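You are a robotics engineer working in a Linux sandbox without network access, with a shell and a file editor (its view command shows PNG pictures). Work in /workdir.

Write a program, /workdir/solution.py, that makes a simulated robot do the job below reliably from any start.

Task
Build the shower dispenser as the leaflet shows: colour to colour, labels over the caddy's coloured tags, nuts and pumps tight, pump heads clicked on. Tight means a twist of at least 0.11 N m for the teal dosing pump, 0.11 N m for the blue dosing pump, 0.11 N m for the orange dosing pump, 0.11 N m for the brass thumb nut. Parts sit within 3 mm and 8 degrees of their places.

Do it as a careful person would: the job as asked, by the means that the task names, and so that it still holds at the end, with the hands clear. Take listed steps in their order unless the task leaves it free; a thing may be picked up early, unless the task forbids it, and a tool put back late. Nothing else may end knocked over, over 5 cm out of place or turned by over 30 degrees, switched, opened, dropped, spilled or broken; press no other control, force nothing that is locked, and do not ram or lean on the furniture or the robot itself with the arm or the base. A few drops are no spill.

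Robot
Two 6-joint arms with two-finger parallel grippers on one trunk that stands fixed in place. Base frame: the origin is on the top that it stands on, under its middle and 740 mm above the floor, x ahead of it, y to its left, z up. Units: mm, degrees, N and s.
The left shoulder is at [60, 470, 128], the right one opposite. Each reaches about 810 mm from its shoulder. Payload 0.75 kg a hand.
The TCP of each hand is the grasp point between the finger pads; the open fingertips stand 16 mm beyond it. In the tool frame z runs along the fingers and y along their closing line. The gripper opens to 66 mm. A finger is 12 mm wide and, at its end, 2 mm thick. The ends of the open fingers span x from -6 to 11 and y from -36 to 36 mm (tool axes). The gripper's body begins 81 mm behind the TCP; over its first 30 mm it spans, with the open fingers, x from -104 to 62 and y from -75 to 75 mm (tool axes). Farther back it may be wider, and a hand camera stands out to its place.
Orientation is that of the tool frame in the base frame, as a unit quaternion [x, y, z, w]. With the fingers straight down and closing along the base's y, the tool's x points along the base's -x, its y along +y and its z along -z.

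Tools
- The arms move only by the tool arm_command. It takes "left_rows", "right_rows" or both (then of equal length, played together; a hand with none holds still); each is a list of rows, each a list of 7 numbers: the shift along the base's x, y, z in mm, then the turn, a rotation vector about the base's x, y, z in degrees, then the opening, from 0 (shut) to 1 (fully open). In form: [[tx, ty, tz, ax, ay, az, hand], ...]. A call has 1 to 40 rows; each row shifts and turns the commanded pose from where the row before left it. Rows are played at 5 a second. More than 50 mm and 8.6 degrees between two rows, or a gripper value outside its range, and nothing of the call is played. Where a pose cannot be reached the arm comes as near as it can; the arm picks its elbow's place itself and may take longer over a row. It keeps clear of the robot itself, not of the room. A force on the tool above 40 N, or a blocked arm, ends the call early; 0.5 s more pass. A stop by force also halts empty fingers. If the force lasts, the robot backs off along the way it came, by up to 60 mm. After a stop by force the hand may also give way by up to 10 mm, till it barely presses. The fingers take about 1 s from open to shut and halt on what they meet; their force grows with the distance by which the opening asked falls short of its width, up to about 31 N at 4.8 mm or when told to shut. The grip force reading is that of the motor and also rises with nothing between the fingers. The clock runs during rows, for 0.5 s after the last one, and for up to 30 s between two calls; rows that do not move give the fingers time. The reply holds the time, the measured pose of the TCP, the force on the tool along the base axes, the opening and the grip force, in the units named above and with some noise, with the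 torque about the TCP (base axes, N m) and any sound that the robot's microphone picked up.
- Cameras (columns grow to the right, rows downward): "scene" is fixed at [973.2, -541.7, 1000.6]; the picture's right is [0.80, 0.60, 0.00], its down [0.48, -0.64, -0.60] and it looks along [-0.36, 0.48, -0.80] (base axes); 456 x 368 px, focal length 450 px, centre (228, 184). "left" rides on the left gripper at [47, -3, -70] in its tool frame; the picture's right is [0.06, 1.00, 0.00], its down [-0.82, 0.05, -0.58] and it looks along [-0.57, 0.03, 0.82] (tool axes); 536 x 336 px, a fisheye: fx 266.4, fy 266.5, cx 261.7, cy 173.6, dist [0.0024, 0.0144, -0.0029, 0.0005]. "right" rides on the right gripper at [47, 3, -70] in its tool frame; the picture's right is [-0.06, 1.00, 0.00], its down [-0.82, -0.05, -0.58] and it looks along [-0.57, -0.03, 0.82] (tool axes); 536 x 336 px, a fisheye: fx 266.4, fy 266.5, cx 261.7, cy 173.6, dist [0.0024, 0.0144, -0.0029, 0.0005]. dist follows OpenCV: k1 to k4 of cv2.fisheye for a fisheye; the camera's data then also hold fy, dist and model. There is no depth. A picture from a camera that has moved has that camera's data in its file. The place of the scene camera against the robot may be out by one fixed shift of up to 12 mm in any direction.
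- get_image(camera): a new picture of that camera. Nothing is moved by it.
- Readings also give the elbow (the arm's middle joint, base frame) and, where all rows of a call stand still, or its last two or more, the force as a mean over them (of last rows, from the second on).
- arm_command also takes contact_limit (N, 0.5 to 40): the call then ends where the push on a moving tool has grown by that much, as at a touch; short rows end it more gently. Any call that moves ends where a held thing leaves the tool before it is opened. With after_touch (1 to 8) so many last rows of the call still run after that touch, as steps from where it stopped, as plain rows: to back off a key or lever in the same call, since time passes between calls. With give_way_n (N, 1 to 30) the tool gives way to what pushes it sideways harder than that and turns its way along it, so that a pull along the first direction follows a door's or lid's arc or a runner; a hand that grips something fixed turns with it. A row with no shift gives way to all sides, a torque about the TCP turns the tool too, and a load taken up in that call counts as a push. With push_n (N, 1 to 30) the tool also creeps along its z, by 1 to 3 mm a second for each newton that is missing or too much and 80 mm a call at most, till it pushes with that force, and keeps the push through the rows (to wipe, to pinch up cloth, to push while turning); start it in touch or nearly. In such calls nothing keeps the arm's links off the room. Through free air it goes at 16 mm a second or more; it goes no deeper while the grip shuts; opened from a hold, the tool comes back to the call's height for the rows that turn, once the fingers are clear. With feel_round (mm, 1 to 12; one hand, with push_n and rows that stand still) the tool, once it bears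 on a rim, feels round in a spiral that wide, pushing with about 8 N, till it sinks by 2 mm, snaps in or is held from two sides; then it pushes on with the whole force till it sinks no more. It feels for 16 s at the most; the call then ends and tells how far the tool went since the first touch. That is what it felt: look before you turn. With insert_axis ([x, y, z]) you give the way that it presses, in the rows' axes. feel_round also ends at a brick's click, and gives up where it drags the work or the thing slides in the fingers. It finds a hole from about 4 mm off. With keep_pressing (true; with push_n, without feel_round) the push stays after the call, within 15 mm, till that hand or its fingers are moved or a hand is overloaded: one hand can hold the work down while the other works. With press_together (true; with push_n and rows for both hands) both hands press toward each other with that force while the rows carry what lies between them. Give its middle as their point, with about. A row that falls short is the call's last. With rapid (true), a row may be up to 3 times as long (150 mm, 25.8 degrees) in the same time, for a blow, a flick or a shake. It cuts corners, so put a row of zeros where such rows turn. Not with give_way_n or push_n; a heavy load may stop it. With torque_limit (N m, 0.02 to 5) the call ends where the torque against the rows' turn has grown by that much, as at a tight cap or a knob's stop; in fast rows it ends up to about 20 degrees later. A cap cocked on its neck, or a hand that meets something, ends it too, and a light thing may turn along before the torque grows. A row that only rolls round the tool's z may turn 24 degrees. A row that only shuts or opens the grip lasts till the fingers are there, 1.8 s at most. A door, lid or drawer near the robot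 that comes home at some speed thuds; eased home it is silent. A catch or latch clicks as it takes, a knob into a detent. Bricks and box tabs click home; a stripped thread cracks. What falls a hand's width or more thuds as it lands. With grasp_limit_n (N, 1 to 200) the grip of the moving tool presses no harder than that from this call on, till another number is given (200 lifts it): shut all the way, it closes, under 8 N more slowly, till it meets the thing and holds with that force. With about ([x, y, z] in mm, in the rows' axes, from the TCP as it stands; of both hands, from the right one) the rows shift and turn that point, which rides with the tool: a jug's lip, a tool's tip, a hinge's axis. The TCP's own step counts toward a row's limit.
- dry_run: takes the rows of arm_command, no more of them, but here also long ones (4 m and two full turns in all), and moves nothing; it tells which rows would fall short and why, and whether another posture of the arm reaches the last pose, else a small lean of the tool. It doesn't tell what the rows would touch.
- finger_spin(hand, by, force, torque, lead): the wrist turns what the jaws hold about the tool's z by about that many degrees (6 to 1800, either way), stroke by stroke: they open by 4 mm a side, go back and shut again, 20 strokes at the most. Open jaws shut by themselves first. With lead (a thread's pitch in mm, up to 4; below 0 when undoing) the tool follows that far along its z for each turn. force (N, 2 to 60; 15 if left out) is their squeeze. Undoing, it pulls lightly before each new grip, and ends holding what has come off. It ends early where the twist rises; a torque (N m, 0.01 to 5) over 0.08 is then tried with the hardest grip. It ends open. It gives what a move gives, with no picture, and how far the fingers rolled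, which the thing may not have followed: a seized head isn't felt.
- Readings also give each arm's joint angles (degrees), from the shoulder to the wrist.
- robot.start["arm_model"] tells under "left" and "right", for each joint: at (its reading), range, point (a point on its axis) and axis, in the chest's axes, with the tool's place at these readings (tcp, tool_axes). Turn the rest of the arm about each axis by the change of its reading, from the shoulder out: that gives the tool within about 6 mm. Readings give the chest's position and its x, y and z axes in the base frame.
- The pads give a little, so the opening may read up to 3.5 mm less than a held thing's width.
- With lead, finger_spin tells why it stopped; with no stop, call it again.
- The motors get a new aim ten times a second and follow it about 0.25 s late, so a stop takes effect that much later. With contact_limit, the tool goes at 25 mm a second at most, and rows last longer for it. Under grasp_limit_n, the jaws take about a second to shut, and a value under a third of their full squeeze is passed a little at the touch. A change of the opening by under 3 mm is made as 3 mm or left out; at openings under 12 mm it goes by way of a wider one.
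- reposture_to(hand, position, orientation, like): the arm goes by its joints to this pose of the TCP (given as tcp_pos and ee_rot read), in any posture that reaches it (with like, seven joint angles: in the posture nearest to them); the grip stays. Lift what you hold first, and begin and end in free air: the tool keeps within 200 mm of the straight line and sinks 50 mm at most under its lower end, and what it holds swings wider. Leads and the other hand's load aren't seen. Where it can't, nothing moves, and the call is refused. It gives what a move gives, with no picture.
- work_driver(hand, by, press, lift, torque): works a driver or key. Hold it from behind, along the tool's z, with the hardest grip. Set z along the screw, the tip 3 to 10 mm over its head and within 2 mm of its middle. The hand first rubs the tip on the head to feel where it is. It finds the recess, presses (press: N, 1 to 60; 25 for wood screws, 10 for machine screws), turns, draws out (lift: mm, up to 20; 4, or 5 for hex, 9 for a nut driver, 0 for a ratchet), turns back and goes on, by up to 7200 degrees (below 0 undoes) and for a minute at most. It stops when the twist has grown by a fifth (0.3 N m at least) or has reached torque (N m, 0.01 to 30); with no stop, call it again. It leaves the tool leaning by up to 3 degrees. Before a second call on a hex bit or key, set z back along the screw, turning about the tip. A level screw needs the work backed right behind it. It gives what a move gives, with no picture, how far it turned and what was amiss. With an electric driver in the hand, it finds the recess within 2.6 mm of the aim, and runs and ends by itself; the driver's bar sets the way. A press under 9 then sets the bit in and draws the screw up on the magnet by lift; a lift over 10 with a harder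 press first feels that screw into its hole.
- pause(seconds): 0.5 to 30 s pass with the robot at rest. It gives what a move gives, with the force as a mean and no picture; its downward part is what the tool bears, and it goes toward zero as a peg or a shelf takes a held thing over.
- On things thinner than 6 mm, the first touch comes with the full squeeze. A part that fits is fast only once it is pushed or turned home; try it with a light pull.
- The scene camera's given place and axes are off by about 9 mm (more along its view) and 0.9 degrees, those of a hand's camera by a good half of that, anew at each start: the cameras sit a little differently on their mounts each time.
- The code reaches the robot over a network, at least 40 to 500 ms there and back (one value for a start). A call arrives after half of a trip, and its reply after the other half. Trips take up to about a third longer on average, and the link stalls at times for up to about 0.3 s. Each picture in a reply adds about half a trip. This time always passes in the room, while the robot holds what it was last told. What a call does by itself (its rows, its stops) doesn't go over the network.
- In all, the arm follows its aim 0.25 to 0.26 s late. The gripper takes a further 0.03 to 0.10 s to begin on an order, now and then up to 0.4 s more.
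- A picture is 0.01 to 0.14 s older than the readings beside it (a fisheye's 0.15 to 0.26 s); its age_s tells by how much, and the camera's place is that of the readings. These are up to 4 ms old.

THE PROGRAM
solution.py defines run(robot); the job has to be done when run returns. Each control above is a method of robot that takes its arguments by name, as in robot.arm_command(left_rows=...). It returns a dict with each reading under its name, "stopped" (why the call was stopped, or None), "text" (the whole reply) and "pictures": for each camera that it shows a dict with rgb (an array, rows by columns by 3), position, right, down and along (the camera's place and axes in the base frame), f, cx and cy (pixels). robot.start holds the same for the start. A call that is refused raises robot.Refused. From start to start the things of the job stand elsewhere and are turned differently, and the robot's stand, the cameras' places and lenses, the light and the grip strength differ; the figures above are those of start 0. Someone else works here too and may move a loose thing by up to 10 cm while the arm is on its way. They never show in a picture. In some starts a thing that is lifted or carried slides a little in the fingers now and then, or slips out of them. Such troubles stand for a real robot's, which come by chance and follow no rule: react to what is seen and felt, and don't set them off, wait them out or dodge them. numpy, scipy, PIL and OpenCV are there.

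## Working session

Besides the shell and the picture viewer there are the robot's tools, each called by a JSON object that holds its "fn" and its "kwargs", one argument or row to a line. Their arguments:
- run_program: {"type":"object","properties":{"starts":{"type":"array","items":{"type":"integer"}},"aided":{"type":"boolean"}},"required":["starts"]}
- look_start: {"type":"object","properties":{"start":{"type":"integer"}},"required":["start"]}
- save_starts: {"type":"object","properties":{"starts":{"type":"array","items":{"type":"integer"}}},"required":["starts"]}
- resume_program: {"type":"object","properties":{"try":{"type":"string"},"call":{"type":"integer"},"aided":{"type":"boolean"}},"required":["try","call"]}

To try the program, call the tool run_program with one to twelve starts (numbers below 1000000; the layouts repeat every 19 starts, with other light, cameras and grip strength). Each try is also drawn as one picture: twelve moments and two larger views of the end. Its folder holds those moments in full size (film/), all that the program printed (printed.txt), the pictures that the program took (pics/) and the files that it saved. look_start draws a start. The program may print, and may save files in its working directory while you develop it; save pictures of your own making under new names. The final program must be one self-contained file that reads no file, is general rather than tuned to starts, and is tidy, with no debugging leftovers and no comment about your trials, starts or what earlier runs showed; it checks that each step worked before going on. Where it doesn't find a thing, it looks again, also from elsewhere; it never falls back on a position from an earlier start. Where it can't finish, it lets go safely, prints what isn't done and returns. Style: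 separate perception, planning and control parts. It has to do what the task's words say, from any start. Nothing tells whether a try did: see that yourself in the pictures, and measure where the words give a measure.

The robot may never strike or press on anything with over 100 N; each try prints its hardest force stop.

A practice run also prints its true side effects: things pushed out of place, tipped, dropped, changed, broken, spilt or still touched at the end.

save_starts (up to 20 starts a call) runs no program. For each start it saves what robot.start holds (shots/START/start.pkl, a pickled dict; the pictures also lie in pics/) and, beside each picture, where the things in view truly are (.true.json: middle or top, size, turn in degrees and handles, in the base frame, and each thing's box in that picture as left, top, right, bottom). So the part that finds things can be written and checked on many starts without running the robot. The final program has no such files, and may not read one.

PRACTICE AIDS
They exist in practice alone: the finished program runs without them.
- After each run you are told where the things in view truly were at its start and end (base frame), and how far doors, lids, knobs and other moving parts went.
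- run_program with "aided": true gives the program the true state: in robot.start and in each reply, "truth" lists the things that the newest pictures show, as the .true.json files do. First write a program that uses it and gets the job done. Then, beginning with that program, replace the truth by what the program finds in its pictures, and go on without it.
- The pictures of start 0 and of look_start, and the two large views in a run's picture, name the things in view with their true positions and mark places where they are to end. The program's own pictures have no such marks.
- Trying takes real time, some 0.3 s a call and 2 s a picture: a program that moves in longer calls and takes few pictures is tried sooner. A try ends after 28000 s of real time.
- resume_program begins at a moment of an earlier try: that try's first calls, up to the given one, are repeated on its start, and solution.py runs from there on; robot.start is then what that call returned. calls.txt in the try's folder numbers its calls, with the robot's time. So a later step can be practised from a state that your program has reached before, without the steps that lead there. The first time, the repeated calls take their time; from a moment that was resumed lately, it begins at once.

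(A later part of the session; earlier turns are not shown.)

```bash
cd /workdir/dev && cat eyes.py
```

```text
from calib import *
# ======================================================================================
# Perception: finding things
# ======================================================================================

CELL = 4.0
TABLE = np.stack(np.meshgrid(np.arange(200, 800, CELL), np.arange(-720, 720, CELL), indexing="ij"), -1)


def in_the_way(view, others, point, radius):
    """Those of the placed shapes that may hide something within radius of the point, in the camera's frame."""
    back = inv(view.camera)
    ray, near = apply(back, point), []
    for shape, T in others + view.carried:
        middle = apply(back @ T, shape.middle)
        if length(middle - ray * np.clip(middle @ ray / (ray @ ray), 0, 1)) < shape.radius + radius:
            near.append((shape, back @ T))
    return near


def in_plain_sight(view, points, others):
    seen = view.sees(view.pixels_of(points))
    local = apply(inv(view.camera), points)
    for shape, T in in_the_way(view, others, points.mean(0), np.ptp(points, axis=0).max()):
        seen &= ~shape.hides(inv(T)[:3, 3], apply(inv(T), local))
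    return seen


def best_views(views, point, radius, others, count):
    """The views that show most of what lies round a point, and show it largest."""
    points = point + radius * np.array([(0, 0, 0), X, -X, Y, -Y, 0.5 * Z])
    worth = [in_plain_sight(v, points, others).mean() ** 2 * v.focal[0] / (length(v.camera[:3, 3] - point) + 150)
             for v in views]
    return [views[k] for k in np.argsort(worth)[::-1][:count] if worth[k] > 0]


def search(views, shape, poses, shifts, step, others):
    """The best of the poses, each moved by each shift, with its agreement with the pictures (up to 1)."""
    total, count = np.zeros((2, len(poses), len(shifts)))
    for view in views:
        back = inv(view.camera)
        hiding = in_the_way(view, others, apply(poses[0], shape.middle), shape.radius)
        for k, T in enumerate(poses):
            t, c = match_shifts(view, shape, back @ T, shifts @ back[:3, :3].T, step, hiding)
            total[k] += t
            count[k] += c
    scores = total / (count + 0.25)
    k, j = np.unravel_index(scores.argmax(), scores.shape)
    return shifted(poses[k], shifts[j]), scores[k, j]


def level_shifts(reach, step):
    return np.array([(a, b, 0) for a in grid(reach, step) for b in grid(reach, step)])


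def turn_step(shape, step):
    return math.degrees(1.5 * step / shape.radius)


def turned(T, yaw, pivot):
    """A pose turned about the upright through a point of its own."""
    return pose(rz(yaw) @ T[:3, :3], apply(T, pivot)) @ pose(p=-pivot)


def narrow(views, shape, T, reach, turn, others):
    """Searches round a pose on the level, in ever finer steps."""
    step = max(reach / 6, 1.5)
    while True:
        poses = [turned(T, yaw, shape.middle) for yaw in grid(turn, turn_step(shape, step))]
        T, score = search(views, shape, poses, level_shifts(reach, step), step, others)
        if step <= 2.5:
            return T, score
        reach, turn, step = 1.2 * step, min(turn, turn_step(shape, step)), step / 2.5


def sightings(views, shape, T, sigma, slack, others, good=0.45):
    """Fits the shape, which is within slack of the pose T, to each picture that shows enough of it."""
    found = []
    for view in views:
        middle = apply(T, shape.middle)
        spread = np.clip(slack * view.focal[0] / length(view.camera[:3, 3] - middle), 1.5, 7)
        seen = sight(view, shape, inv(view.camera) @ T, sigma, spread, in_the_way(view, others, middle, shape.radius))
        if seen and seen.quality > good and seen.count >= 20:
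            found.append(seen)
    return found


def rest_sigma(kind, T):
    """How far a resting thing's pose may be from a guess, as a twist in its own frame."""
    if not upright(T) or kind is BAR:
        return np.r_[np.abs(T[:3, :3].T) @ (5, 5, 2), (3, 1, 3) if kind is BAR else (6, 6, 1)]
    return np.array([5, 5, 0.7, 0.3, 0.3, 6 if kind.period else 0.1])


def open_table(view, others, height):
    """Where over the table, at that height, none of the placed shapes stands in the camera's way."""
    mask, eye = np.ones(TABLE.shape[:2], np.uint8), view.camera[:3, 3]
    for corners in (apply(T, outline) for shape, T in others for outline in shape.outlines):
        if corners[:, 2].max() > height + 10:
            rays = np.c_[corners[:, :2], corners[:, 2].clip(height, eye[2] - 20)] - eye
            shadow = eye[:2] + rays[:, :2] * (height - eye[2]) / rays[:, 2:]
            cells = np.round((shadow - TABLE[0, 0]) / CELL).astype(np.int32)
            cv2.fillConvexPoly(mask, cv2.convexHull(cells[:, ::-1].copy()), 0)
    return mask


def spots(views, thing, others):
    """Places on the table that stand out in a part's colour, the most striking first."""
    points = np.dstack([TABLE, np.full(TABLE.shape[:2], thing.kind.rests[0].height + 2.0)]).astype(np.float32)
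    size, total, count = thing.kind.bulk / 6, 0.0, 0.0
    for view in views:
        local = apply(inv(view.camera), points).astype(np.float32)
        pixels = view.project(local)
        seen = view.sees(pixels).astype(np.float32)
        level = seen * sample(cv2.GaussianBlur(view.painted(thing.paint), (0, 0), 1), pixels)
        near, wide = (cv2.GaussianBlur(level, (0, 0), s) / (cv2.GaussianBlur(seen, (0, 0), s) + 0.01)
                      for s in (size, 4 * size))
        weight = seen * np.minimum(view.focal[0] / np.linalg.norm(local, axis=2), 1) ** 2
        weight *= open_table(view, others, points[0, 0, 2])
        total, count = total + weight * np.sqrt(np.maximum(near - wide, 0)), count + weight
    score = cv2.GaussianBlur((total / (count + 0.1)).astype(np.float32), (0, 0), 1)
    peaks = np.argwhere((score == cv2.dilate(score, np.ones((9, 9)))) & (score > 0.15))
    return [points[i, j].astype(float) for i, j in sorted(peaks, key=lambda p: -score[tuple(p)])]


def allot(fits):
    """Of some (proof, pose, sightings, thing) fits, those that agree best with the pictures if each thing has one
    place, and each place one thing."""
    things, places, best = list({fit[3]: None for fit in fits}), [], {}
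    for fit in sorted(fits, key=lambda fit: -fit[0]):
        _, T, _, thing = fit
        heart = apply(T, thing.kind.heart)
        places.append((thing.shape, inv(T)))
        place = next(k for k, (shape, back) in enumerate(places) if k == len(places) - 1 or shape.holds(apply(back, heart), 4))
        best.setdefault((things.index(thing), place), fit)
    proofs = np.zeros((len(things), len(places)))
    for cell, fit in best.items():
        proofs[cell] = fit[0] ** 2
    return [best[cell] for cell in zip(*linear_sum_assignment(proofs, maximize=True)) if cell in best]


def face_picture(view, T, middle, width, height, others):
    """An upright patch that faces the -y of the pose T, as a view shows it: its colours, where it is in plain sight,
    and the view's pixels to the millimetre across it."""
    points = apply(T, np.stack(np.meshgrid(grid(width / 2, 1.5), [0], grid(height / 2, 1.5)), -1)[0] + middle)
    ray = view.camera[:3, 3] - apply(T, middle)
    facing = -unit(ray) @ T[:3, 1]
    seen = np.zeros(points.shape[:2], bool)
    if facing > 0.15:
        seen = in_plain_sight(view, points.reshape(-1, 3), others).reshape(seen.shape)
    return sample(view.rgb, view.pixels_of(points)), seen, facing * view.focal[0] / length(ray)


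def print_evidence(colours, seen, resolution):
    """How strongly a face's picture shows print (above 0) or a plain surface (below 0)."""
    mask = cv2.erode(seen.astype(np.uint8), np.ones((5, 5), np.uint8)).astype(np.float32)
    if mask.mean() < 0.4:
        return 0.0
    fine, coarse = (cv2.GaussianBlur(np.log(colours + 12) * mask[..., None], (0, 0), s)
                    / (cv2.GaussianBlur(mask, (0, 0), s)[..., None] + 1e-6) for s in (1, 4))
    detail = np.percentile(np.abs(fine - coarse)[mask > 0].max(1), 70)
    return float(np.clip(3 * math.log(detail / 0.055 + 1e-6), -2, 2)) * min(1.0, resolution / 0.3)


class Eyes:
    """Takes pictures, keeps the models of arms and cameras true, and tells the world where things are."""

    def __init__(self, robot, world, arms):
        self.robot, self.world, self.arms = robot, world, arms
        self.scene = SceneModel()
        self.groups = []

    def view(self, picture, arm=None):
        view = View(picture)
        view.model = arm.model if arm else self.scene
        if arm:
            view.joints = (arm.q + joints_near(arm.side, view.given @ inv(arm.model.given_mount), arm.q)) / 2
            view.weight, view.opening = weight_torques(arm.side, view.joints), arm.width
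        else:
            view.doubt = (2.0, 0.1)
        self.place(view)
        return view

    def take(self, arm=None):
        time.sleep(0.2)
        name = arm.side if arm else "scene"
        return self.view(self.robot.get_image(camera=name)["pictures"][name], arm)

    def place(self, view):
        """Sets a view's camera by its model, and blanks out the hand's own fingers."""
        view.camera = view.model.camera(view)
        if view.model is not self.scene:
            view.fingers = finger_shape(round(view.opening, 1))
            view.blank(apply(inv(view.model.mount()), np.array(view.fingers.outlines)))

    def recalibrate(self, views):
        poses = calibrate([arm.model for arm in self.arms] + [self.scene], self.groups)
        self.groups = [(T, sigma, seen) for T, (_, sigma, seen) in zip(poses, self.groups)]
        for view in views:
            self.place(view)
        return poses

    def learn_fingers(self, views):
        """Finds where each hand's camera sits against its fingers."""
        shifts = np.array(list(itertools.product(grid(12, 2), grid(12, 2), grid(15, 3))))
        for arm in self.arms:
            found, guess = [], inv(arm.model.mount())
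            for view in (v.unblanked() for v in views if v.model is arm.model and len(found) < 4):
                scores = match_shifts(view, view.fingers, guess, shifts @ guess[:3, :3].T, 2)[0]
                start = guess @ pose(p=shifts[scores.argmax()])
                seen = sight(view, view.fingers, guess, (8, 8, 12, 0.5, 0.5, 0.8), 5, start=start)
                found += [seen] if seen and seen.quality > 0.7 else []
            self.groups.append((None, np.ones(6), found))
        self.recalibrate(views)

    def learn_arms(self, views):
        """Calibrates arms and cameras on pictures of the caddy on the table; tells whether enough of them served."""
        caddy, found = self.world.caddy, {}
        self.groups.append(None)
        for reach, view in itertools.product((45, 8), views):
            if best_views([view], caddy.heart(), 60, [], 1):
                T, _ = narrow([view], caddy.shape, caddy.T, reach, reach / 4.5, [])
                seen = sightings([view], caddy.shape, T, (8, 8, 12, 4, 4, 4), 8 if reach > 10 else 3, [], 0.55)
                if seen and seen[0].count > 80:
                    found[id(view)] = seen[0]
                    self.groups[-1] = (caddy.T, np.array([30, 30, 0.1, 0.02, 0.02, 5]), list(found.values()))
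                    caddy.T = levelled(self.recalibrate(views)[-1])
        if not found:
            self.groups.pop()
        note("arms", [sum(s.view.model is arm.model and s.misfit < 6 for s in found.values()) for arm in self.arms])  #D
        return all(sum(s.view.model is arm.model and s.misfit < 6 for s in found.values()) >= 2 for arm in self.arms)

    def learn_from_parts(self, views):
        """Carries the calibration on over the table, with the things that were found there."""
        found = [t for t in self.world.things(self.world.caddy, self.world.leaflet) if t.seen]
        self.groups += [(t.T, rest_sigma(t.kind, t.T) * (3, 3, 1, 1, 1, 1) if upright(t.T) else rest_sigma(t.kind, t.T), t.seen)
                        for t in found]
        for thing, T in zip([self.world.caddy] + found, self.recalibrate(views)[-len(found) - 1:]):
            thing.T = T

    def fit(self, thing, T, views, slack=3.0):
        """Fits a loose thing near the pose T: its pose, the sightings, and how well the pictures bear it out."""
        others, sigma = self.world.placed(thing), rest_sigma(thing.kind, T)
        views = best_views(views, apply(T, thing.kind.heart), thing.kind.bulk, others, 5)
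        guess, seen = T, []
        for width in (slack, 1.0):
            seen = sightings(views, thing.shape, T, sigma, width, others)
            T = fuse(guess, sigma, seen)
        proof = search(views[:3], thing.shape, [T], np.zeros((1, 3)), 1.5, others)[1] if seen else 0.0
        return T, seen, proof

    def leads(self, thing, views, seeds, reach):
        """The best fit of a loose thing round each promising seed, in any way that it can lie."""
        kind, others = thing.kind, self.world.placed(thing)
        step, rough, fits = min(reach / 2.6, 0.25 * kind.bulk + 2.5, 14), [], []
        for seed in seeds:
            heart = apply(self.world.resting(kind, kind.rests[0], seed, 0), kind.heart)
            near = best_views(views, heart, max(reach / 2, kind.bulk), others, 3)
            for rest in kind.rests if near else ():
                headings = np.linspace(0, rest.period, 1 + int(rest.period / turn_step(thing.shape, step)), endpoint=False)
                for sector in np.array_split(headings, 1 + kind.bulk // 30):
                    poses = [self.world.resting(kind, rest, seed, heading) for heading in sector]
                    T, score = search(near, thing.shape, poses, level_shifts(reach, step), step, others)
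                    rough.append((score * rest.odds, T, near, rest))
        rough.sort(key=lambda lead: -lead[0])
        for _, T, near, rest in (lead for lead in rough[:7] if lead[0] > 0.5 * rough[0][0]):
            T, _ = narrow(near, thing.shape, T, 1.2 * step, turn_step(thing.shape, step), others)
            T, seen, proof = self.fit(thing, T, views)
            fits.append((proof * rest.odds, T, seen))
        return fits

    def find(self, things, views, seeds=None, reach=None):
        """Searches the pictures for loose things, round the seeds or wherever their colours show. Things that are not
        found are left without a pose."""
        fits = []
        for thing in things:
            thing.T, thing.proof = None, 0.0
        for thing in things:
            starts = seeds
            if seeds is None:
                starts = spots(views, thing, self.world.placed())
                starts = [p for p in starts if not self.world.taken(p, 0.4 * thing.kind.bulk)][:7]
                if self.world.bar.seat is not None:
                    starts += [apply(self.world.bar.T, (x, y, 15)) for x in grid(120, 20) for y in (-9, 9)]
            fits += [(*fit, thing) for fit in self.leads(thing, views, starts, reach or 0.9 * thing.kind.bulk)]
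        free = [(proof, T, seen, thing) for proof, T, seen, thing in fits if proof > 0.2
                and not (thing.kind in PART_KINDS and self.world.taken(apply(T, thing.kind.heart), 0.4 * thing.kind.bulk))]
        self.fits = free  #D
        for proof, T, seen, thing in allot(free):
            thing.T, thing.seen, thing.proof = T, seen, proof

    def read_tags(self, views):
        """Turns the caddy's frame so that the tags are on its -y, and notes each colour's socket, if they show."""
        world, options = self.world, []
        for T in (world.caddy.T, world.caddy.T @ pose(rz(180))):
            levels = []
            for x in SOCKETS:
                faces = [face_picture(view, T, TAG + x * X, 34, 8, world.placed(world.caddy)) for view in views]
                colours = np.concatenate([colours[seen] for colours, seen, _ in faces])
                weights = np.concatenate([np.full(seen.sum(), resolution ** 2) for _, seen, resolution in faces])
                levels.append({c: paintness(c, colours) @ weights / (weights.sum() + 5) for c in COLOURS})
            options += [([level[c] for level, c in zip(levels, order)], T, order) for order in itertools.permutations(COLOURS)]
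        options.sort(key=lambda option: -sum(option[0]))
        levels, T, order = options[0]
        if min(levels) > 0.12 and sum(levels) - sum(options[1][0]) > 0.3:
            world.caddy.T, world.socket = T, dict(zip(order, SOCKETS))

    def label_evidence(self, bottle, T, views):
        others = self.world.placed(bottle)
        return sum(print_evidence(*face_picture(view, T, LABEL, 26, 72, others)) for view in views)

    def read_label(self, bottle, views):
        """Turns a bottle's frame so that its label is on its -y. Returns the poses of the faces that are in doubt."""
        faces = [bottle.T @ pose(rz(90 * k)) for k in range(4)]
        evidence = np.array([self.label_evidence(bottle, T, views) for T in faces])
        order = np.argsort(-evidence)
        bottle.T = faces[order[0]]
        doubtful = [faces[k] for k in order if evidence[k] > evidence[order[0]] - 1.6]
        return doubtful if len(doubtful) > 1 else []

    def refit(self, thing, shape, guess, sigma, views, reach, turn):
        """The pose of a shape that has moved by no more than reach and turn from a guess, and its proof."""
        with_it = self.world.fitted() if thing is self.world.caddy else []
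        others = self.world.placed(thing, *with_it, *[arm.load for arm in self.arms])
        T, _ = narrow(views, shape, guess, reach, turn, others)
        guess = guess if reach < 10 else T
        for slack in (2.5, 1.0):
            seen = sightings(views, shape, T, sigma, slack, others)
            T = fuse(guess, sigma, seen)
        self.proof = search(views, shape, [T], np.zeros((1, 3)), 1.5, others)[1] if seen else 0.0  #D
        return T, search(views, shape, [T], np.zeros((1, 3)), 1.5, others)[1] if seen else 0.0

    def check(self, thing, views, least=0.25, doubt=6.0):
        """Whether a loose thing is still where it was thought to be, and turned within about doubt of that; its pose
        is set to what these views show."""
        turn = math.degrees(8 / thing.shape.radius) if thing.kind.period or not upright(thing.T) else 0
        sigma = np.minimum(rest_sigma(thing.kind, thing.T), np.repeat((NEVER, doubt), 3))
        T, proof = self.refit(thing, thing.shape, thing.T, sigma, views, 8, turn)
        if thing.kind is PUMP and not upright(T):
            end_for_end = self.refit(thing, thing.shape, turned(thing.T, 180, PUMP.heart), sigma, views, 8, turn)
            T, proof = end_for_end if end_for_end[1] > max(1.3 * proof, 0.48) else (T, proof)
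        if proof > least:
            thing.T = T
        return proof > least

    def check_fitted(self, part, views):
        """Whether a part is still upright near its place on the caddy; its pose is set to what these views show. A head
        is sought only close by, lest its pump's collar be taken for it."""
        reach, shift = (1.5, (1, 1, 0.3)) if part.kind is HEAD else (8, (3, 3, 1.5))
        T, proof = self.refit(part, part.shape, part.T, (*shift, 0.3, 0.3, 4 if part.kind.period else 0.1), views, reach, 0)
        if proof > 0.25:
            part.T = pose(rz(azimuth(T[:, 0])), T[:3, 3])
        return proof > 0.25

    def check_caddy(self, views, reaches=(8,)):
        """Follows the caddy, with all that is fitted to it, in case it has been shifted; tells whether it shows."""
        world, whole = self.world, self.world.assembly()
        fits = [self.refit(world.caddy, whole, levelled(world.caddy.T), (6, 6, 1.2, 0.2, 0.2, 3), views, reach, reach / 3)
                for reach in reaches]
        T, proof = max(fits, key=lambda fit: fit[1])
        self.proof = proof  #D
        if proof > 0.22:
            world.put_caddy(T)
        return proof > 0.22

    def anchor(self, views):
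        """Sets each view's camera by the caddy in its picture, so that parts can be measured against the caddy."""
        world, whole = self.world, self.world.assembly()
        for view in views:
            for seen in sightings([view], whole, world.caddy.T, (2, 2, 2, 0.4, 0.4, 0.4), 2.5,
                                  world.placed(world.caddy, *world.fitted())):
                view.camera = world.caddy.T @ inv(seen.fitted)

    def measure(self, part, views):
        """The pose of a part that was put on the caddy about as part.T, but may be higher, lower or askew; None if
        it is not there."""
        others, fits = self.world.placed(part), []
        shifts = np.array(list(itertools.product(grid(4.5, 1.5), grid(4.5, 1.5), np.arange(-7.5, 22, 1.5))))
        leans = [ry(4), ry(-4)] if part.kind is BAR else [rot(11 * rz(heading) @ X) for heading in range(0, 360, 45)]
        for turns, odds in (([rz(yaw) for yaw in ((0, -12, 12) if part.kind is HEAD else (0,))], 1.0), (leans, 0.85)):
            T = guess = search(views, part.shape, [part.T @ pose(R) for R in turns], shifts, 1.5, others)[0]
            sigma = (3, 3, 3, 4, 4, 8 if part.kind.period else 0.1)
            for slack in (2.5, 1.0):
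                seen = sightings(views, part.shape, T, sigma, slack, others)
                T = fuse(guess, sigma, seen)
            fits += [(odds * search(views, part.shape, [T], np.zeros((1, 3)), 1.5, others)[1], T)] if seen else []
        proof, T = max(fits + [(0.22, None)], key=lambda fit: fit[0])
        self.proof = proof  #D
        return T

    def check_load(self, arm, view, trust=1.0):
        """Whether the hand's camera sees its load. arm.grip is set to how the load lies in the fingers, unless the old
        one, with that much trust, fits as well. A tilt hardly shows, so a part that stood upright is taken to have
        kept its attitude unless it has plainly slid."""
        part, tool, bare = arm.load, inv(arm.model.mount()), view.unblanked()
        fingers, pads = [(view.fingers, tool)], pose(p=(PAD_MIDDLE, 0, 5))

        def scores(T, shifts):
            total, count = match_shifts(bare, part.shape, T, shifts, 1.5, fingers)
            return total / (count + 0.1)

        def fitted(grip, reach, swing, pitch):
            sigma = spread_about(inv(grip) @ pads, (4, 0.5, 4, 0.25, pitch, 1.5 if pitch > 1 else 0.25))
            sigma += np.diag([0, 0, 0, 0, 0, 1.5 ** 2])
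            shifts = np.array([(a, 0, b) for a in grid(reach, 1.5) for b in grid(reach, 1.5)]) @ tool[:3, :3].T
            poses = [tool @ pads @ pose(ry(a)) @ inv(pads) @ grip for a in grid(swing, turn_step(part.shape, 2))]
            rough = np.array([scores(T, shifts) for T in poses])
            k, j = np.unravel_index(rough.argmax(), rough.shape)
            start = shifted(poses[k], shifts[j])
            seen = sight(bare, part.shape, start if reach > 10 else tool @ grip, sigma, 5, fingers, start)
            if seen is None:
                return 0.0, None
            return scores(seen.fitted, np.zeros((1, 3)))[0] * min(1.0, seen.quality / 0.6), inv(tool) @ seen.fitted

        proof, grip = fitted(arm.taken.grip, 4.5, *((0, 0.25) if arm.taken.level else (9 if part.kind is BAR else 6, 6)))
        kept = (1.0 if part.kind is BAR else trust) * scores(tool @ arm.grip, np.zeros((1, 3)))[0]
        self.proof = (proof, kept)  #D
        if max(proof, kept) < 0.5:
            slid, elsewhere = fitted(arm.taken.grip, 15, 36, 6)
            self.proof += (slid,)  #D
            if 0.68 * slid > max(proof, kept, 0.18):
                proof, grip, arm.taken = slid, elsewhere, arm.taken._replace(grip=elsewhere, level=False)
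                note("SLID", self.proof)  #D
        if proof > max(kept, 0.18):
            arm.grip = grip
            arm.taken = arm.taken._replace(grip=grip) if part.kind is BAR else arm.taken
        part.T = arm.tool() @ arm.grip
        view.carried = [(part.shape, part.T)]
        return max(proof, kept) > 0.18
```

```bash
cd /workdir/dev && cat st_h.py; python st_h.py '03*' '04*' 2>&1 | tail -110 | cut -c1-170
```

```text
import glob,re,numpy as np,sys
def arr(s): return np.array(s.split(),float)
rows=[]
for f in sorted(sum([glob.glob('/workdir/runs/'+p+'/log.txt') for p in sys.argv[1:]],[])):
    cur={}
    for l in open(f):
        m=re.match(r'#(\d+) plan (\w+) pump head 1 \S+ \S+ \((\w+) (\S+) \[([^]]*)\]',l)
        if m: cur=dict(run=f.split('/')[-2],n=m[1],side=m[3][0],w=float(m[4]),dir=arr(m[5]))
        if not cur: continue
        m=re.match(r'#(\d+) (settled \d+|stirred) \[([^]]*)\] \|\| true \[([^]]*)\] yaw (\S+) tilt (\d+)',l)
        if m:
            t=arr(m[4]); t[0]-=round(t[0]/66)*66; cur[m[2].split()[0]]=(arr(m[3]),t,int(m[6]),m[1])
        m=re.match(r'#\d+ pushed (\S+) \[([^]]*)\] ([a-z: ]*)\[([^]]*)\]',l)
        if m: cur['push']=(arr(m[2]),'snap' in m[3],arr(m[4]))
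        m=re.match(r'#\d+ wedged \|\| true \[([^]]*)\] yaw (\S+) tilt (\d+)',l)
        if m and 'stirred' in cur and 'settled' in cur:
            cur['w']=(cur['w'],arr(m[1])[2],int(m[3])); rows.append(cur); cur={}
rows.sort(key=lambda r:-r['stirred'][0][2])
F=lambda a:' '.join(f'{v:5.1f}' for v in a)
for r in rows[:34]: print(f"{r['run']:14s}{r['stirred'][3]:4s}{r['side']} aim {F(r['settled'][1][:2])} bel {F(r['stirred'][0][:3])} true {F(r['stirred'][1])} push {F(r['push'][2][:3])} {int(r['push'][1])} {r['w']}")
print(len(rows)); A=np.array([r['settled'][1][:2] for r in rows]); print(A.mean(0),A.std(0))
D=np.array([(r['stirred'][0][2],r['stirred'][1][2]-153) for r in rows]); print(np.percentile(D,[0,5,25,50,75,95,100],axis=0).T,(D[:,0]-D[:,1]).mean(),(D[:,0]-D[:,1]).std())
print('no snap'); 
for r in rows:
    if not r['push'][1]: print(f"({r['stirred'][0][2]+r['push'][2][2]:.1f} {r['push'][2][2]:.1f} z{r['w'][1]:.0f} t{r['w'][2]})",end=' ')
031_start383  705 l aim  -0.9   0.9 bel  -0.6   1.7   4.0 true   1.1   1.3 156.0 push  -0.3   0.7  -0.6 0 (23.4, np.float64(156.0), 1)
040_start2023 738 l aim   0.7   2.9 bel   2.5   1.3   2.0 true   2.9   0.1 156.0 push  -3.3   1.7  -3.3 0 (23.1, np.float64(157.0), 15)
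034_start396  749 l aim   0.2  -0.6 bel   0.1  -0.0   1.4 true  -0.8  -0.7 153.0 push   0.2  -0.1  -2.2 0 (23.1, np.float64(150.0), 0)
040_start2018 715 l aim   1.4   2.4 bel   0.8   0.4   1.4 true   2.5   1.4 156.0 push  -0.6   0.6  -0.3 0 (23.2, np.float64(156.0), 0)
036_start411  623 l aim   0.5   2.0 bel  -1.5   1.1   1.3 true   1.3   3.1 155.0 push  -1.7   1.6  -6.4 0 (23.3, np.float64(156.0), 30)
034_start396  708 l aim  -0.6   0.1 bel  -0.1   1.0   0.9 true   0.3   1.2 153.0 push   0.5  -0.7  -6.6 1 (23.3, np.float64(147.0), 1)
030_start15   679 l aim   0.5   1.6 bel  -1.1   0.4   0.8 true   0.5   1.6 154.0 push   0.8   0.1  -7.8 1 (23.1, np.float64(147.0), 1)
030_start13   721 l aim  -2.3   0.2 bel   0.1  -1.4   0.7 true  -2.3   0.2 153.0 push   0.1   1.3  -4.5 0 (23.3, np.float64(148.0), 1)
033_start386  721 l aim   0.5   0.3 bel  -0.8   1.7   0.5 true   1.5   1.4 152.0 push   0.4  -0.4  -5.7 1 (23.2, np.float64(147.0), 1)
033_start397  730 l aim   0.1  -0.8 bel  -0.6  -0.7   0.5 true  -0.9  -0.7 153.0 push   0.3   0.2  -3.1 0 (23.3, np.float64(150.0), 0)
030_start30   891 l aim  -1.1  -0.2 bel  -0.7  -0.1   0.4 true  -1.1  -0.2 152.0 push   0.2   0.1  -5.9 1 (23.3, np.float64(147.0), 1)
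036_start409  771 l aim   0.1   0.0 bel  -1.1  -0.3   0.4 true   0.1   1.0 153.0 push   1.1  -0.4  -6.1 1 (23.3, np.float64(147.0), 1)
039_start2001 739 l aim   0.7   0.3 bel  -1.4   0.4   0.4 true   0.6   1.3 153.0 push   0.7   0.2  -6.0 1 (23.5, np.float64(147.0), 1)
030_start30   682 l aim   0.4   1.7 bel  -1.2   1.0   0.3 true   0.4   1.7 153.0 push   0.1   0.2  -3.8 0 (23.3, np.float64(149.0), 1)
032_start380  712 l aim   0.5   0.3 bel  -0.2   1.2   0.2 true   1.5   0.4 153.0 push   0.2  -1.3  -2.8 0 (23.3, np.float64(151.0), 1)
036_start406  722 l aim   1.2  -0.5 bel  -1.4   0.2   0.2 true   0.2   1.5 152.0 push   1.1   0.3  -5.1 1 (23.3, np.float64(147.0), 1)
030_start10   803 l aim  -0.3   0.2 bel   0.0   0.5   0.1 true   0.7   0.4 153.0 push  -0.0  -0.4  -5.8 1 (23.4, np.float64(147.0), 0)
030_start13   693 l aim  -0.2   0.1 bel  -1.0   0.3   0.1 true   0.6   1.3 152.0 push   1.1   0.3  -5.9 1 (23.3, np.float64(147.0), 0)
030_start30   861 l aim   0.7   0.3 bel  -0.2   0.6   0.1 true   0.7   0.3 153.0 push  -0.3  -0.6  -6.2 1 (22.9, np.float64(147.0), 0)
031_start389  836 l aim  -0.2   0.3 bel   1.2  -0.3   0.1 true  -1.2  -0.7 153.0 push  -0.9   1.2  -6.1 1 (22.9, np.float64(147.0), 1)
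034_start398  698 l aim   0.1   0.3 bel   0.2  -0.1   0.1 true   1.0   0.4 153.0 push   0.2  -0.2  -2.8 0 (23.3, np.float64(150.0), 1)
034_start398  744 l aim   0.4   0.2 bel  -0.9  -0.3   0.1 true   0.3   1.2 152.0 push   0.6  -0.1  -7.4 1 (23.3, np.float64(147.0), 3)
040_start2023 709 l aim  -0.4   1.3 bel  -1.7  -0.1   0.1 true  -0.4   2.2 152.0 push   1.2   0.3  -6.0 1 (23.3, np.float64(147.0), 1)
030_start12   728 l aim   0.1   0.0 bel  -0.5  -0.6   0.0 true  -0.9   0.9 153.0 push   0.4   0.2  -6.4 1 (23.3, np.float64(147.0), 1)
030_start40   678 l aim  -1.2  -0.5 bel   0.9   0.4   0.0 true  -1.2  -0.5 153.0 push  -1.4   2.6  -6.2 1 (23.3, np.float64(147.0), 1)
032_start388  614 l aim  -0.6  -0.2 bel   0.5   1.2  -0.0 true   0.4  -0.3 153.0 push  -0.6   0.0  -6.7 1 (23.5, np.float64(147.0), 0)
040_start2017 647 l aim  -0.2  -0.0 bel  -0.8   1.5  -0.0 true   0.6   1.1 153.0 push   0.5   0.6  -2.6 0 (43.6, np.float64(150.0), 2)
030_start7    681 l aim  -0.2   0.9 bel  -0.0   0.3  -0.1 true  -0.1  -0.1 153.0 push   0.4  -0.3  -2.2 0 (23.2, np.float64(150.0), 0)
032_start381  710 l aim   0.6   0.3 bel  -0.9   0.6  -0.1 true   0.6   0.3 153.0 push   0.4   0.3  -8.0 1 (23.3, np.float64(148.0), 4)
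032_start381  744 l aim  -0.3  -1.6 bel  -0.0  -0.8  -0.1 true  -1.3  -1.7 153.0 push   0.2   0.3  -6.2 1 (23.3, np.float64(147.0), 1)
033_start384  657 l aim  -1.3   0.2 bel  -0.3  -0.8  -0.1 true  -1.3   0.2 153.0 push   0.1   1.0  -4.7 0 (43.7, np.float64(148.0), 4)
030_start40   757 l aim  -0.2  -0.9 bel  -0.3   0.2  -0.2 true  -0.2  -0.9 152.0 push  -0.2   0.2  -6.3 1 (23.3, np.float64(147.0), 0)
034_start385  838 l aim  -2.4  -0.8 bel   0.3   0.7  -0.2 true  -1.4  -1.8 153.0 push  -1.5   1.3  -2.1 0 (23.4, np.float64(151.0), 1)
034_start394  692 l aim  -0.5   0.3 bel   0.0  -1.7  -0.2 true  -1.5   0.2 153.0 push  -0.0   1.3  -6.9 1 (23.3, np.float64(147.0), 1)
100
[-0.167  0.084] [0.74767038 0.87974087]
[[-3.   -1.8  -1.1  -0.5   0.    0.92  4.  ]
 [-2.   -1.   -1.    0.    0.    0.05  3.  ]] -0.156 0.7932616214087255
no snap
(3.4 -0.6 z156 t1) (-1.3 -3.3 z157 t15) (-0.8 -2.2 z150 t0) (1.1 -0.3 z156 t0) (-5.1 -6.4 z156 t30) (-3.8 -4.5 z148 t1) (-2.6 -3.1 z150 t0) (-3.5 -3.8 z149 t1) (-2.6 -2.8
```

```bash
cd /workdir/dev && cat devlib.py m_c.py spy.py m_a.py; grep -n "HEAD" things.py shapes.py grasp.py plan.py room.py | cut -c1-220
```

```text
import glob,pickle
def allcalls(d): return [c for f in sorted(glob.glob(f'/workdir/runs/{d}/calls*.pkl')) for c in pickle.load(open(f,'rb'))]
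from job import *
from crop import load, crop, tile
from PIL import Image, ImageDraw
import pickle, time, glob
np.set_printoptions(precision=2,suppress=True,linewidth=200)
def overlay(view,items,box=None,sc=3,gamma=.8):
    """items: (shape, world pose)"""
    box=box or (0,0,view.width,view.height); items=[(s,inv(view.camera)@T) for s,T in items]
    im=crop(view.rgb*(0.6+0.4*view.usable[...,None]),box,sc,False,gamma); d=ImageDraw.Draw(im)
    for k,(sh,T) in enumerate(items):
        idx,pix,nor=visible_edges(view,sh,T,[o for j,o in enumerate(items) if j!=k])
        if not len(idx): continue
        off,bel=edge_offsets(view,pix,nor,sh.paints[idx],.8)
        for p,o in zip((pix-box[:2]+.5)*sc,bel): d.rectangle([p[0]-.5,p[1]-.5,p[0]+.5,p[1]+.5],fill='magenta' if o>.4 else 'red')
    return im
def around(view,sh,T,m=10):
    p=view.pixels_of(apply(T,sh.points)); lo=np.clip(p.min(0)-m,0,[view.width-20,view.height-20]); hi=np.maximum(np.minimum(p.max(0)+m,[view.width,view.height]),lo+20)
    return (int(lo[0]),int(lo[1]),int(hi[0]),int(hi[1]))
def zoom(v,sh,T,w=330,h=260,extra=(),m=10):
    b=around(v,sh,T,m); return overlay(v,[(sh,T),*extra],b,min(w/(b[2]-b[0]),h/(b[3]-b[1]),6))
from truthlib import start_truth
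class Stub: pass
def rundir(tag): return sorted(glob.glob(f'/workdir/runs/{tag}'))[0]
def load_views(d,upto=None):
    C=pickle.load(open(d+'/calls.pkl','rb')); r=Stub(); r.start=C[0][2]; j=Job(r); V=[]
    for name,kw,rep in C[1:upto]:
        if name=='get_image':
            V.append(j.eyes.view(rep['pictures'][kw['camera']],dict(zip(SIDES,j.arms)).get(kw['camera']))); V[-1].truth=rep.get('truth')
        elif 'left_tcp_pos' in rep:
            for a in j.arms: a.read(rep)
    return j,V
NAMES={'caddy':'dispenser caddy','leaflet':'dispenser leaflet','parts tray':'pump parts tray','bottle tray':'pump bottle tray','locking bar':'locking bar','first nut':'brass thumb nut','second nut':'brass thumb nut'}
for c in COLOURS: NAMES.update({c+' bottle':c+' pump bottle',c+' pump':c+' dosing pump',c+' pump head':c+' pump head'})
def centre(th):
    k=th.kind; return apply(th.T,{PUMP:(0,0,-23.8),HEAD:(0,-10.3,9),BOTTLE:(0,0,61),BAR:(0,0,3),NUT:(0,0,8),CADDY:(0,0,64),LEAFLET:(0,0,133),PARTS_TRAY:(0,0,49),BOTTLE_TRAY:(0,0,8)}[k])
def error(th,truth):
    c=[t for t in truth if t['name']==NAMES[th.name]]
    if th.T is None or not c: return None
    t=min(c,key=lambda t:length(centre(th)-t['centre'])); per={PUMP:0,NUT:0,BOTTLE:90,BAR:180,BOTTLE_TRAY:180,CADDY:180}.get(th.kind,360)
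    return np.r_[centre(th)-t['centre'],wrap(azimuth(th.T[:,0])-t['yaw'],per) if per else 0]
import spy
def replay(d,ck):
    """job restored at checkpoint ck=(run,n); returns j, {call number: view} for the run d that was resumed there"""
    C=allcalls(d); r=Stub(); r.start=C[0][2]
    j=spy.restore(r,pickle.load(open(f'/workdir/runs/{ck[0]}/ck_{ck[1]}.pkl','rb'))); V={}
    base=int(open(f'/workdir/runs/{d}/calls.txt').read().split('\n')[-2].split()[0])-len(C)+1
    for n,(name,kw,rep) in enumerate(C):
        if n and name=='get_image':
            arm=dict(zip(SIDES,j.arms)).get(kw['camera']); v=V[n+base]=j.eyes.view(rep['pictures'][kw['camera']],arm); v.truth=rep.get('truth'); v.arm=arm; v.q=arm and arm.q.copy()
        elif 'left_tcp_pos' in rep:
            for a in j.arms: a.read(rep)
    return j,V
def raw(v,sc=1,box=None): return crop(v.rgb,box or (0,0,v.width,v.height),sc,False,.8)

def session(d):
    """calls of a whole run, and a function at(n) giving (job restored at the last checkpoint before n, view of picture n)"""
    C=allcalls(d); cks=sorted(int(f.split('_')[-1][:-4]) for f in glob.glob(f'/workdir/runs/{d}/ck_*'))
    S=pickle.load(open(f'/workdir/runs/{d}/snaps.pkl','rb')) if glob.glob(f'/workdir/runs/{d}/snaps.pkl') else {}
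    def at(n,j=None):
        r=Stub(); r.start=C[0][2]
        j=j or spy.restore(r,pickle.loads(S[n]) if n in S else pickle.load(open(f'/workdir/runs/{d}/ck_{max(k for k in cks if k<=n)}.pkl','rb')))
        rep=[c[2] for c in C[:n] if 'left_tcp_pos' in c[2]][-1]
        for a in j.arms: a.read(rep)
        name,kw,rep=C[n]; assert name=='get_image',(n,name)
        arm=dict(zip(SIDES,j.arms)).get(kw['camera']); v=j.eyes.view(rep['pictures'][kw['camera']],arm); v.truth=rep.get('truth'); v.arm=arm; v.n=n
        return j,v
    return C,at
def pics(C,a,b): return [(n,C[n][1]['camera']) for n in range(a,min(b+1,len(C))) if C[n][0]=='get_image']

class End(Exception): pass
class Playback:
    """answers calls with the recorded replies"""
    class Refused(Exception): pass
    def __init__(s,C): s.C=C; s.n=0; s.start=C[0][2]
    def __getattr__(s,name):
        if name.startswith('__'): raise AttributeError(name)
        def call(**kw):
            s.n+=1
            if s.n>=len(s.C) or s.C[s.n][0]!=name: raise End(s.n)
            return s.C[s.n][2]
        return call
def first_survey(run):
    """job and views as they are in the survey just before the search for the rest"""
    C=pickle.load(open(f'/workdir/runs/{run}/calls_00.pkl','rb')); r=Stub(); r.start=C[0][2]; j=Job(r); V=[]
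    for name,kw,rep in C[1:46]:
        if name=='get_image': V.append(j.eyes.view(rep['pictures'][kw['camera']],dict(zip(SIDES,j.arms)).get(kw['camera']))); V[-1].truth=rep.get('truth')
        elif 'left_tcp_pos' in rep:
            for a in j.arms: a.read(rep)
    j.search([j.world.caddy],V[:1]); j.eyes.learn_fingers(V); j.eyes.learn_arms(V)
    return j,V,(C[0][2].get('truth') or [])+[t for v in V for t in v.truth or []]
from spy import *
def run(robot):
    j=restore(Spy(robot,690),pickle.loads(pickle.load(open('/workdir/runs/034_start385/snaps.pkl','rb'))[690])); j.robot.job=j; w=j.world
    for a in j.arms: a.play([np.zeros(6)])
    try:
        try: j.build(); note('DONE')
        except Exception: note(traceback.format_exc()); print(traceback.format_exc()[-400:])
        j.finish()
        for p in j.world.heads: note('end',p.name,tru(j,p)); note(untwist(j.gauge(p,p.heart(),40)))
    finally: j.robot.save()
from job import *
cv2.setNumThreads(1)
import pickle, traceback, os
np.set_printoptions(precision=1,suppress=True,linewidth=220)
SPY=[]
def note(*a):
    def f(x):
        if isinstance(x,(float,np.floating)): return f'{x:.2f}'
        if isinstance(x,np.ndarray): return '['+' '.join(f'{v:.1f}' for v in x.ravel())+']'
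        if isinstance(x,tuple): return '('+' '.join(f(v) for v in x)+')'
        return str(x)
    if SPY:
        with open('log.txt','a') as o: print(f'#{SPY[0].n()}',*map(f,a),file=o)
    else: print(*map(f,a))
import builtins; builtins.note=note
class Spy:
    """Records every call for offline replay."""
    def __init__(s, robot, base=0): s.robot=robot; s.start=robot.start; s.Refused=robot.Refused; s.calls=[('start',{},robot.start)]; s.base=base; s.job=None; s.snaps={}; SPY[:]=[s]
    def n(s): return s.base+len(s.calls)-1
    def __getattr__(s, name):
        if name.startswith('__'): raise AttributeError(name)
        def call(**kw):
            r=getattr(s.robot,name)(**kw); s.calls.append((name,kw,r))
            if name=='get_image' and s.job and kw['camera']!='scene': s.snaps[s.n()]=pickle.dumps(state(s.job))
            return r
        return call
    def save(s):
        for k in range(0,len(s.calls),100): pickle.dump(s.calls[k:k+100],open(f'calls_{k//100:02d}.pkl','wb'))
        pickle.dump(s.snaps,open('snaps.pkl','wb'))
    def truth(s,word):
        for _,_,r in s.calls[::-1]:
            T=[t for t in r.get('truth') or [] if word in t['name']]
            if T: return [(t['name'].split()[0],t['centre'],t['yaw'],t['tilt']) for t in T]
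def everything(w): return [w.caddy,w.leaflet]+w.trays+w.parts
def state(j):
    w=j.world
    return dict(things=[{k:v for k,v in t.__dict__.items() if k not in ('kind','shape','seen')} for t in everything(w)],socket=w.socket,scene=j.eyes.scene.errors,
        arms=[dict(mount=a.model.given_mount,errors=a.model.errors,slack=a.slack,strain=a.strain,opening=a.opening,grip=a.grip,taken=a.taken and tuple(a.taken),load=a.load and a.load.name,q=a.q,width=a.width) for a in j.arms])
def checkpoint(j,tag):
    pickle.dump(state(j),open(f'ck_{j.robot.n()}.pkl','wb')); note('CHECKPOINT',tag,'t',[c[2]['time'] for c in j.robot.calls if 'time' in c[2]][-1],'cpu',round(time.process_time()))
def restore(robot,S):
    j=Job.__new__(Job); j.robot=robot; j.world=w=World(); j.views=[]; j.sweeps=0; j.arms=[]
    for t,d in zip(everything(w),S['things']): t.__dict__.update(d); t.fast|=d.get('clicked',False)
    w.socket=S['socket']
    for side,d in zip(SIDES,S['arms']):
        a=Arm.__new__(Arm); a.robot=robot; a.side=side; a.model=ArmModel(side,d['mount']); a.model.errors=d['errors']
        a.strain=d.get('strain',np.zeros(6)); a.taken=Taken(*d['taken']) if d.get('taken') else d['grip'] is not None and Taken(d['grip'],False,d['width']) or None; a.heard=''; a.force=np.zeros(3); a.slack,a.opening,a.grip,a.q,a.width=d['slack'],d['opening'],d['grip'],d['q'],d['width']; a.load=([t for t in everything(w) if t.name==d['load']]+[None])[0]; j.arms.append(a)
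    j.eyes=Eyes(robot,w,j.arms); j.eyes.scene.errors=S['scene']
    return j
def begin(robot,ck=None):
    j=Job(Spy(robot)) if ck is None else restore(Spy(robot,ck[1]),pickle.load(open(f'/workdir/runs/{ck[0]}/ck_{ck[1]}.pkl','rb')))
    j.robot.job=j
    return j

def rel(j,word,fresh=True):
    """truth of things in the true caddy frame"""
    if fresh: j.robot.get_image(camera='scene')
    c=j.robot.truth('caddy')[0]; C=pose(rz(c[2]),(c[1][0],c[1][1],0))
    if C[:3,0]@j.world.caddy.T[:3,0]<0: C=C@pose(rz(180))
    return ' | '.join(f"{n} {apply(inv(C),p).round(1)} yaw {wrap(y-azimuth(C[:,0])):.1f} tilt {t}" for n,p,y,t in j.robot.truth(word) or [] if length(apply(inv(C),p)[:2]/(140,45))<1)+f' || caddy {np.round(c[1][:2],1)} {c[2]}'
builtins.rel=rel

TRUE={'locking bar':'locking bar','first nut':'brass thumb nut','second nut':'brass thumb nut','caddy':'dispenser caddy'}
for c in COLOURS: TRUE.update({c+' bottle':c+' pump bottle',c+' pump':c+' dosing pump',c+' pump head':c+' pump head'})
CENTRE={PUMP:(0,0,-23.8),HEAD:(0,-10.3,9),BOTTLE:(0,0,61),BAR:(0,0,3),NUT:(0,0,8),CADDY:(0,0,64)}
def tru(j,part):
    """true origin of a part in the true caddy frame (as if upright), from the newest truth"""
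    if not j.robot.start.get('truth'): return ''
    j.robot.get_image(camera='scene')
    c=j.robot.truth('caddy'); T=j.robot.truth(TRUE[part.name])
    if not c or not T: return '|| ?'
    c=c[0]; C=pose(rz(c[2]),(c[1][0],c[1][1],0))
    if C[:3,0]@j.world.caddy.T[:3,0]<0: C=C@pose(rz(180))
    n,p,y,t=min(T,key=lambda t:length(np.array(t[1])-part.heart()) if part.T is not None else 0)
    l=apply(inv(C),p)
    if length(l[:2]/(140,45))>1: return f'|| true {p} yaw {y} tilt {t}'
    return f"|| true {(l-CENTRE[part.kind]).round(1)} yaw {wrap(y-azimuth(C[:,0])):.0f} tilt {t} caddy {c[1][:2]} {c[2]}"
builtins.tru=tru; builtins.checkpoint=checkpoint
from spy import *
def run(robot):
    j=begin(robot)
    try:
        try: j.build(); note('DONE')
        except Exception: note(traceback.format_exc()); print(traceback.format_exc()[-400:])
        j.finish()
        if robot.start.get('truth'):
            for p in j.world.parts: note('end',p.name,tru(j,p) if p.T is not None else None)
    finally: j.robot.save()
things.py:178:HEAD = Kind(head_shape, 9, 11, 360,
things.py:182:PART_KINDS = (BOTTLE, BAR, NUT, PUMP, HEAD)
things.py:208:        self.heads = [Thing(f"{c} pump head", HEAD, c) for c in COLOURS]
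```

```bash
cd /workdir/dev && ./lg 040_start2023 720 900 | cut -c1-230 | grep -v "^#[0-9]* load" | head -70; grep -n "def head_shape" -A22 things.py; sed -n 150,183p things.py
```

```text
#721 seen orange pump head left True [0.3 -0.7 0.3 -0.1 -0.0 0.8] 0.63
#723 arrived [0.6 -0.1 -0.9 -0.1 -0.3 0.1]
#724 gripped [0.0 -0.4 -1.9 -0.3 0.0 0.0] 21.60 23
#726 plan orange pump head 1 0.00 inf (left 23.10 [-0.4 -0.5 -0.8]) None
#730 lookout [-20.0 1.3 -0.0] True [-0.3 0.4 0.9 0.3 0.0 0.3] 0.45
#734 settled 1 [-0.0 -0.3 -1.1 0.9 -0.1 -0.1] || true [ 66.7   2.9 161. ] yaw 0 tilt 1 caddy [344.0, 33.0] 86.0
#738 stirred [2.5 1.3 2.0 0.1 -0.1 0.7] || true [ 68.9   0.1 156. ] yaw 1 tilt 0 caddy [344.0, 33.0] 86.0
#742 pushed 12.00 [-1.7 0.7 22.4]  [-3.3 1.7 -3.3 0.9 1.0 0.1]
#743 wedged || true [ 70.6   4.2 157. ] yaw 0 tilt 15 caddy [344.0, 33.0] 86.0
#748 inspect orange pump head 1 True [68.5 0.8 153.0] -6.81 0.43 || true [ 70.6   4.2 157. ] yaw -1 tilt 19 caddy [344.0, 33.0] 86.0
#751 press left 0 5.30
#759 pushed 21.00 [-1.6 1.6 34.3]  [-0.3 0.3 -0.4 -0.1 0.2 -0.0]
#767 measured orange pump head [69.9 2.9 155.7 -2.4 10.1 3.3] 0.56
#769 inspect orange pump head 1 False [66.7 0.0 153.0] -0.00 0.00 || true [ 71.7   3.3 155. ] yaw 3 tilt 11 caddy [344.0, 33.0] 86.0
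#773 inspect orange pump head 2 False [66.7 -0.0 153.0] 0.00 0.14 || true [ 71.7   3.3 155. ] yaw 3 tilt 11 caddy [344.0, 33.0] 86.0
#777 inspect orange pump head 3 False [66.7 0.0 153.0] 0.00 0.00 || true [ 71.7   3.3 155. ] yaw 3 tilt 11 caddy [344.0, 33.0] 86.0
#777 measured orange pump head [70.3 2.6 155.9 -1.8 9.6 2.8] 0.58
#777 SETBACK the orange pump head does not click on
#788 press left 0 6.00
#798 pushed 27.00 [-0.8 2.1 35.0]  [-0.6 0.4 -0.4 -0.4 -0.1 -0.1]
#806 measured orange pump head [70.4 2.2 156.4 -3.5 9.1 2.8] 0.58
#808 inspect orange pump head 1 False [66.7 0.0 153.0] 0.00 0.00 || true [ 71.6   4.3 156. ] yaw 2 tilt 11 caddy [344.0, 33.0] 86.0
#812 inspect orange pump head 2 False [66.7 0.0 153.0] 0.00 0.12 || true [ 71.6   4.3 156. ] yaw 2 tilt 11 caddy [344.0, 33.0] 86.0
#816 inspect orange pump head 3 False [66.7 -0.0 153.0] -0.00 0.00 || true [ 71.6   4.3 156. ] yaw 2 tilt 11 caddy [344.0, 33.0] 86.0
#816 measured orange pump head [70.2 2.4 156.4 -3.5 9.2 2.6] 0.57
#816 SETBACK the orange pump head does not click on
#828 press left 0 6.00
#835 pushed 18.00 [0.4 0.5 34.8]  [-1.0 1.8 -1.9 0.7 0.3 -0.3]
#843 measured orange pump head [69.9 3.0 151.0 8.0 12.6 5.2] 0.31
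#845 inspect orange pump head 1 False [66.7 -0.0 153.0] -0.00 0.00 || true [ 73.6   4.4 153. ] yaw -7 tilt 48 caddy [344.0, 33.0] 86.0
#849 inspect orange pump head 2 False [66.7 0.0 153.0] -0.00 0.00 || true [ 73.6   4.4 153. ] yaw -7 tilt 48 caddy [344.0, 33.0] 86.0
#853 inspect orange pump head 3 False [66.7 0.0 153.0] 0.00 0.00 || true [ 73.6   4.4 153. ] yaw -7 tilt 48 caddy [344.0, 33.0] 86.0
#853 measured orange pump head [69.1 2.3 151.9 4.7 19.0 -0.6] 0.25
#853 SETBACK the orange pump head sits askew
#861 plan orange pump head 129 4.90 inf (left 23 [0.0 -0.0 -1.0]) None
#863 seen orange pump head left True [-1.4 3.7 4.5 9.6 -9.7 5.2] 0.21
#865 arrived [-0.3 -2.0 -0.5 0.3 0.2 0.0]
#867 gripped [-0.7 -0.5 -3.2 0.6 0.2 0.0] 26.00 23
#868 SETBACK the fingers missed the orange pump head
#879 relocate orange pump head False 0.00 False False || true [ 74.6   4.5 153. ] yaw -10 tilt 52 caddy [344.0, 33.0] 86.0
69:def head_shape(paint):
70-    s = Shape(2.5)
71-    s.lathe([(11.5, 0), (11.5, 16.3), (9.8, 18)], paint)
72-    s.prism(rectangle(7.3, 22.7, 0, (0, -20.35)), 11.2, 15.7, paint)
73-    return s.done()
74-
75-
76-def tray_shape(depth, rack):
77-    s, width, rim = Shape(10), 237.0, 4.0
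78-    s.prism(rectangle(width, depth, 10), 0, 12.7, "grey", solid=False)
79-    s.prism(rectangle(width, depth), 0, TRAY_FLOOR, None)
80-    for sign in (-1, 1):
81-        s.prism(rectangle(width, rim, 0, (0, sign * (depth - rim) / 2)), 0, 13, None)
82-        s.prism(rectangle(rim, depth, 0, (sign * (width - rim) / 2, 0)), 0, 13, None)
83-        if rack:
84-            s.prism(rectangle(rim, 40, 0, (sign * 98, 95)), 0, 93, None)
85-    if rack:
86-        s.prism(rectangle(200, 40, 0, (0, 95)), 93, 97, "grey")
87-    return s.done()
88-
89-
90-def leaflet_shape(_):
91-    s, width, foot, top = Shape(12), 427.0, np.array([-93.0, 0.0]), np.array([57.0, 266.0])


class Kind:
    """What the things of one sort share. The heart is the middle of the main body and bulk its radius; period is the
    turn about z after which a part serves equally well, 0 for a round one."""

    def __init__(self, build, heart, bulk, period, rests, grips=()):
        self.build, self.heart, self.bulk, self.period = build, heart * Z, bulk, period
        self.rests, self.grips = [Rest(*rest) for rest in rests], grips


CADDY = Kind(caddy_shape, 20, 40, 180, [(UPRIGHT, 20, 180, 1)],
             [grip._replace(G=shifted(grip.G, x * X), cost=grip.cost + abs(x))
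              for x in SOCKETS for grip in across(22, SOCKET_WIDTH, (0, 180), 11)])
LEAFLET = Kind(leaflet_shape, 130, 90, 360, [(UPRIGHT, 130, 360, 1)])
PARTS_TRAY = Kind(lambda _: tray_shape(266, True), 12, 90, 360, [(UPRIGHT, 12, 360, 1)])
BOTTLE_TRAY = Kind(lambda _: tray_shape(278, False), 12, 90, 180, [(UPRIGHT, 12, 180, 1)])
BOTTLE = Kind(bottle_shape, 55, 26, 360, [(UPRIGHT, 55, 90, 1), (LYING, 24, 360, 0.9)],
              across(115, 24, ALL_ROUND, 102.5) + across(84, 48, range(0, 360, 90), 60, 8))
BAR = Kind(bar_shape, 3, 22, 180, [(UPRIGHT, 3, 180, 0.9), (UPRIGHT, 15, 180, 1)],
           across(3, 44, (0, 180), -5) + across(13, 44, (0, 180), 0, 25))
NUT = Kind(nut_shape, 8, 12, 0, [(UPRIGHT, 8, 0, 1), (LYING, 12.8, 180, 0.8)],
           across(10, 25.6, ALL_ROUND, 2.5) + across(13, 25.6, ALL_ROUND, 2.5, 15, leans=UNDER_RACK))
PUMP = Kind(pump_shape, 9, 15, 0,
            [(ry(-88), 16.5, 360, 1)] + [(ry(tilt - 90), z, 360, 0.9) for tilt, z in ((14, 26), (20, 18), (-10, 17))],
            across(9.5, 32.4, ALL_ROUND, -3) + by_the_rim(9.3, 18.6, 8.5, 20) + across(-11.5, 12.8, ALL_ROUND, -NEVER, 16)
            + across(32, 9, ALL_ROUND, -NEVER, 35) + across(-40, 4.3, ALL_ROUND, -NEVER, 30)
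            + across(-72, 4.3, ALL_ROUND, -NEVER, 40))
HEAD = Kind(head_shape, 9, 11, 360,
            [(UPRIGHT, 9, 360, 1), (rx(180), 9, 360, 0.8)] + [(LYING @ rz(roll), 11.5, 360, 0.8) for roll in (-14, 194)],
            across(11.5, 23, BESIDE_NOZZLE, 3) + across(13.5, 43.2, (0, 180), 3, 22, -10.1)
            + across(14, 23, BESIDE_NOZZLE + [48, 132, 228, 312], 3, 15, leans=UNDER_RACK))
PART_KINDS = (BOTTLE, BAR, NUT, PUMP, HEAD)
```

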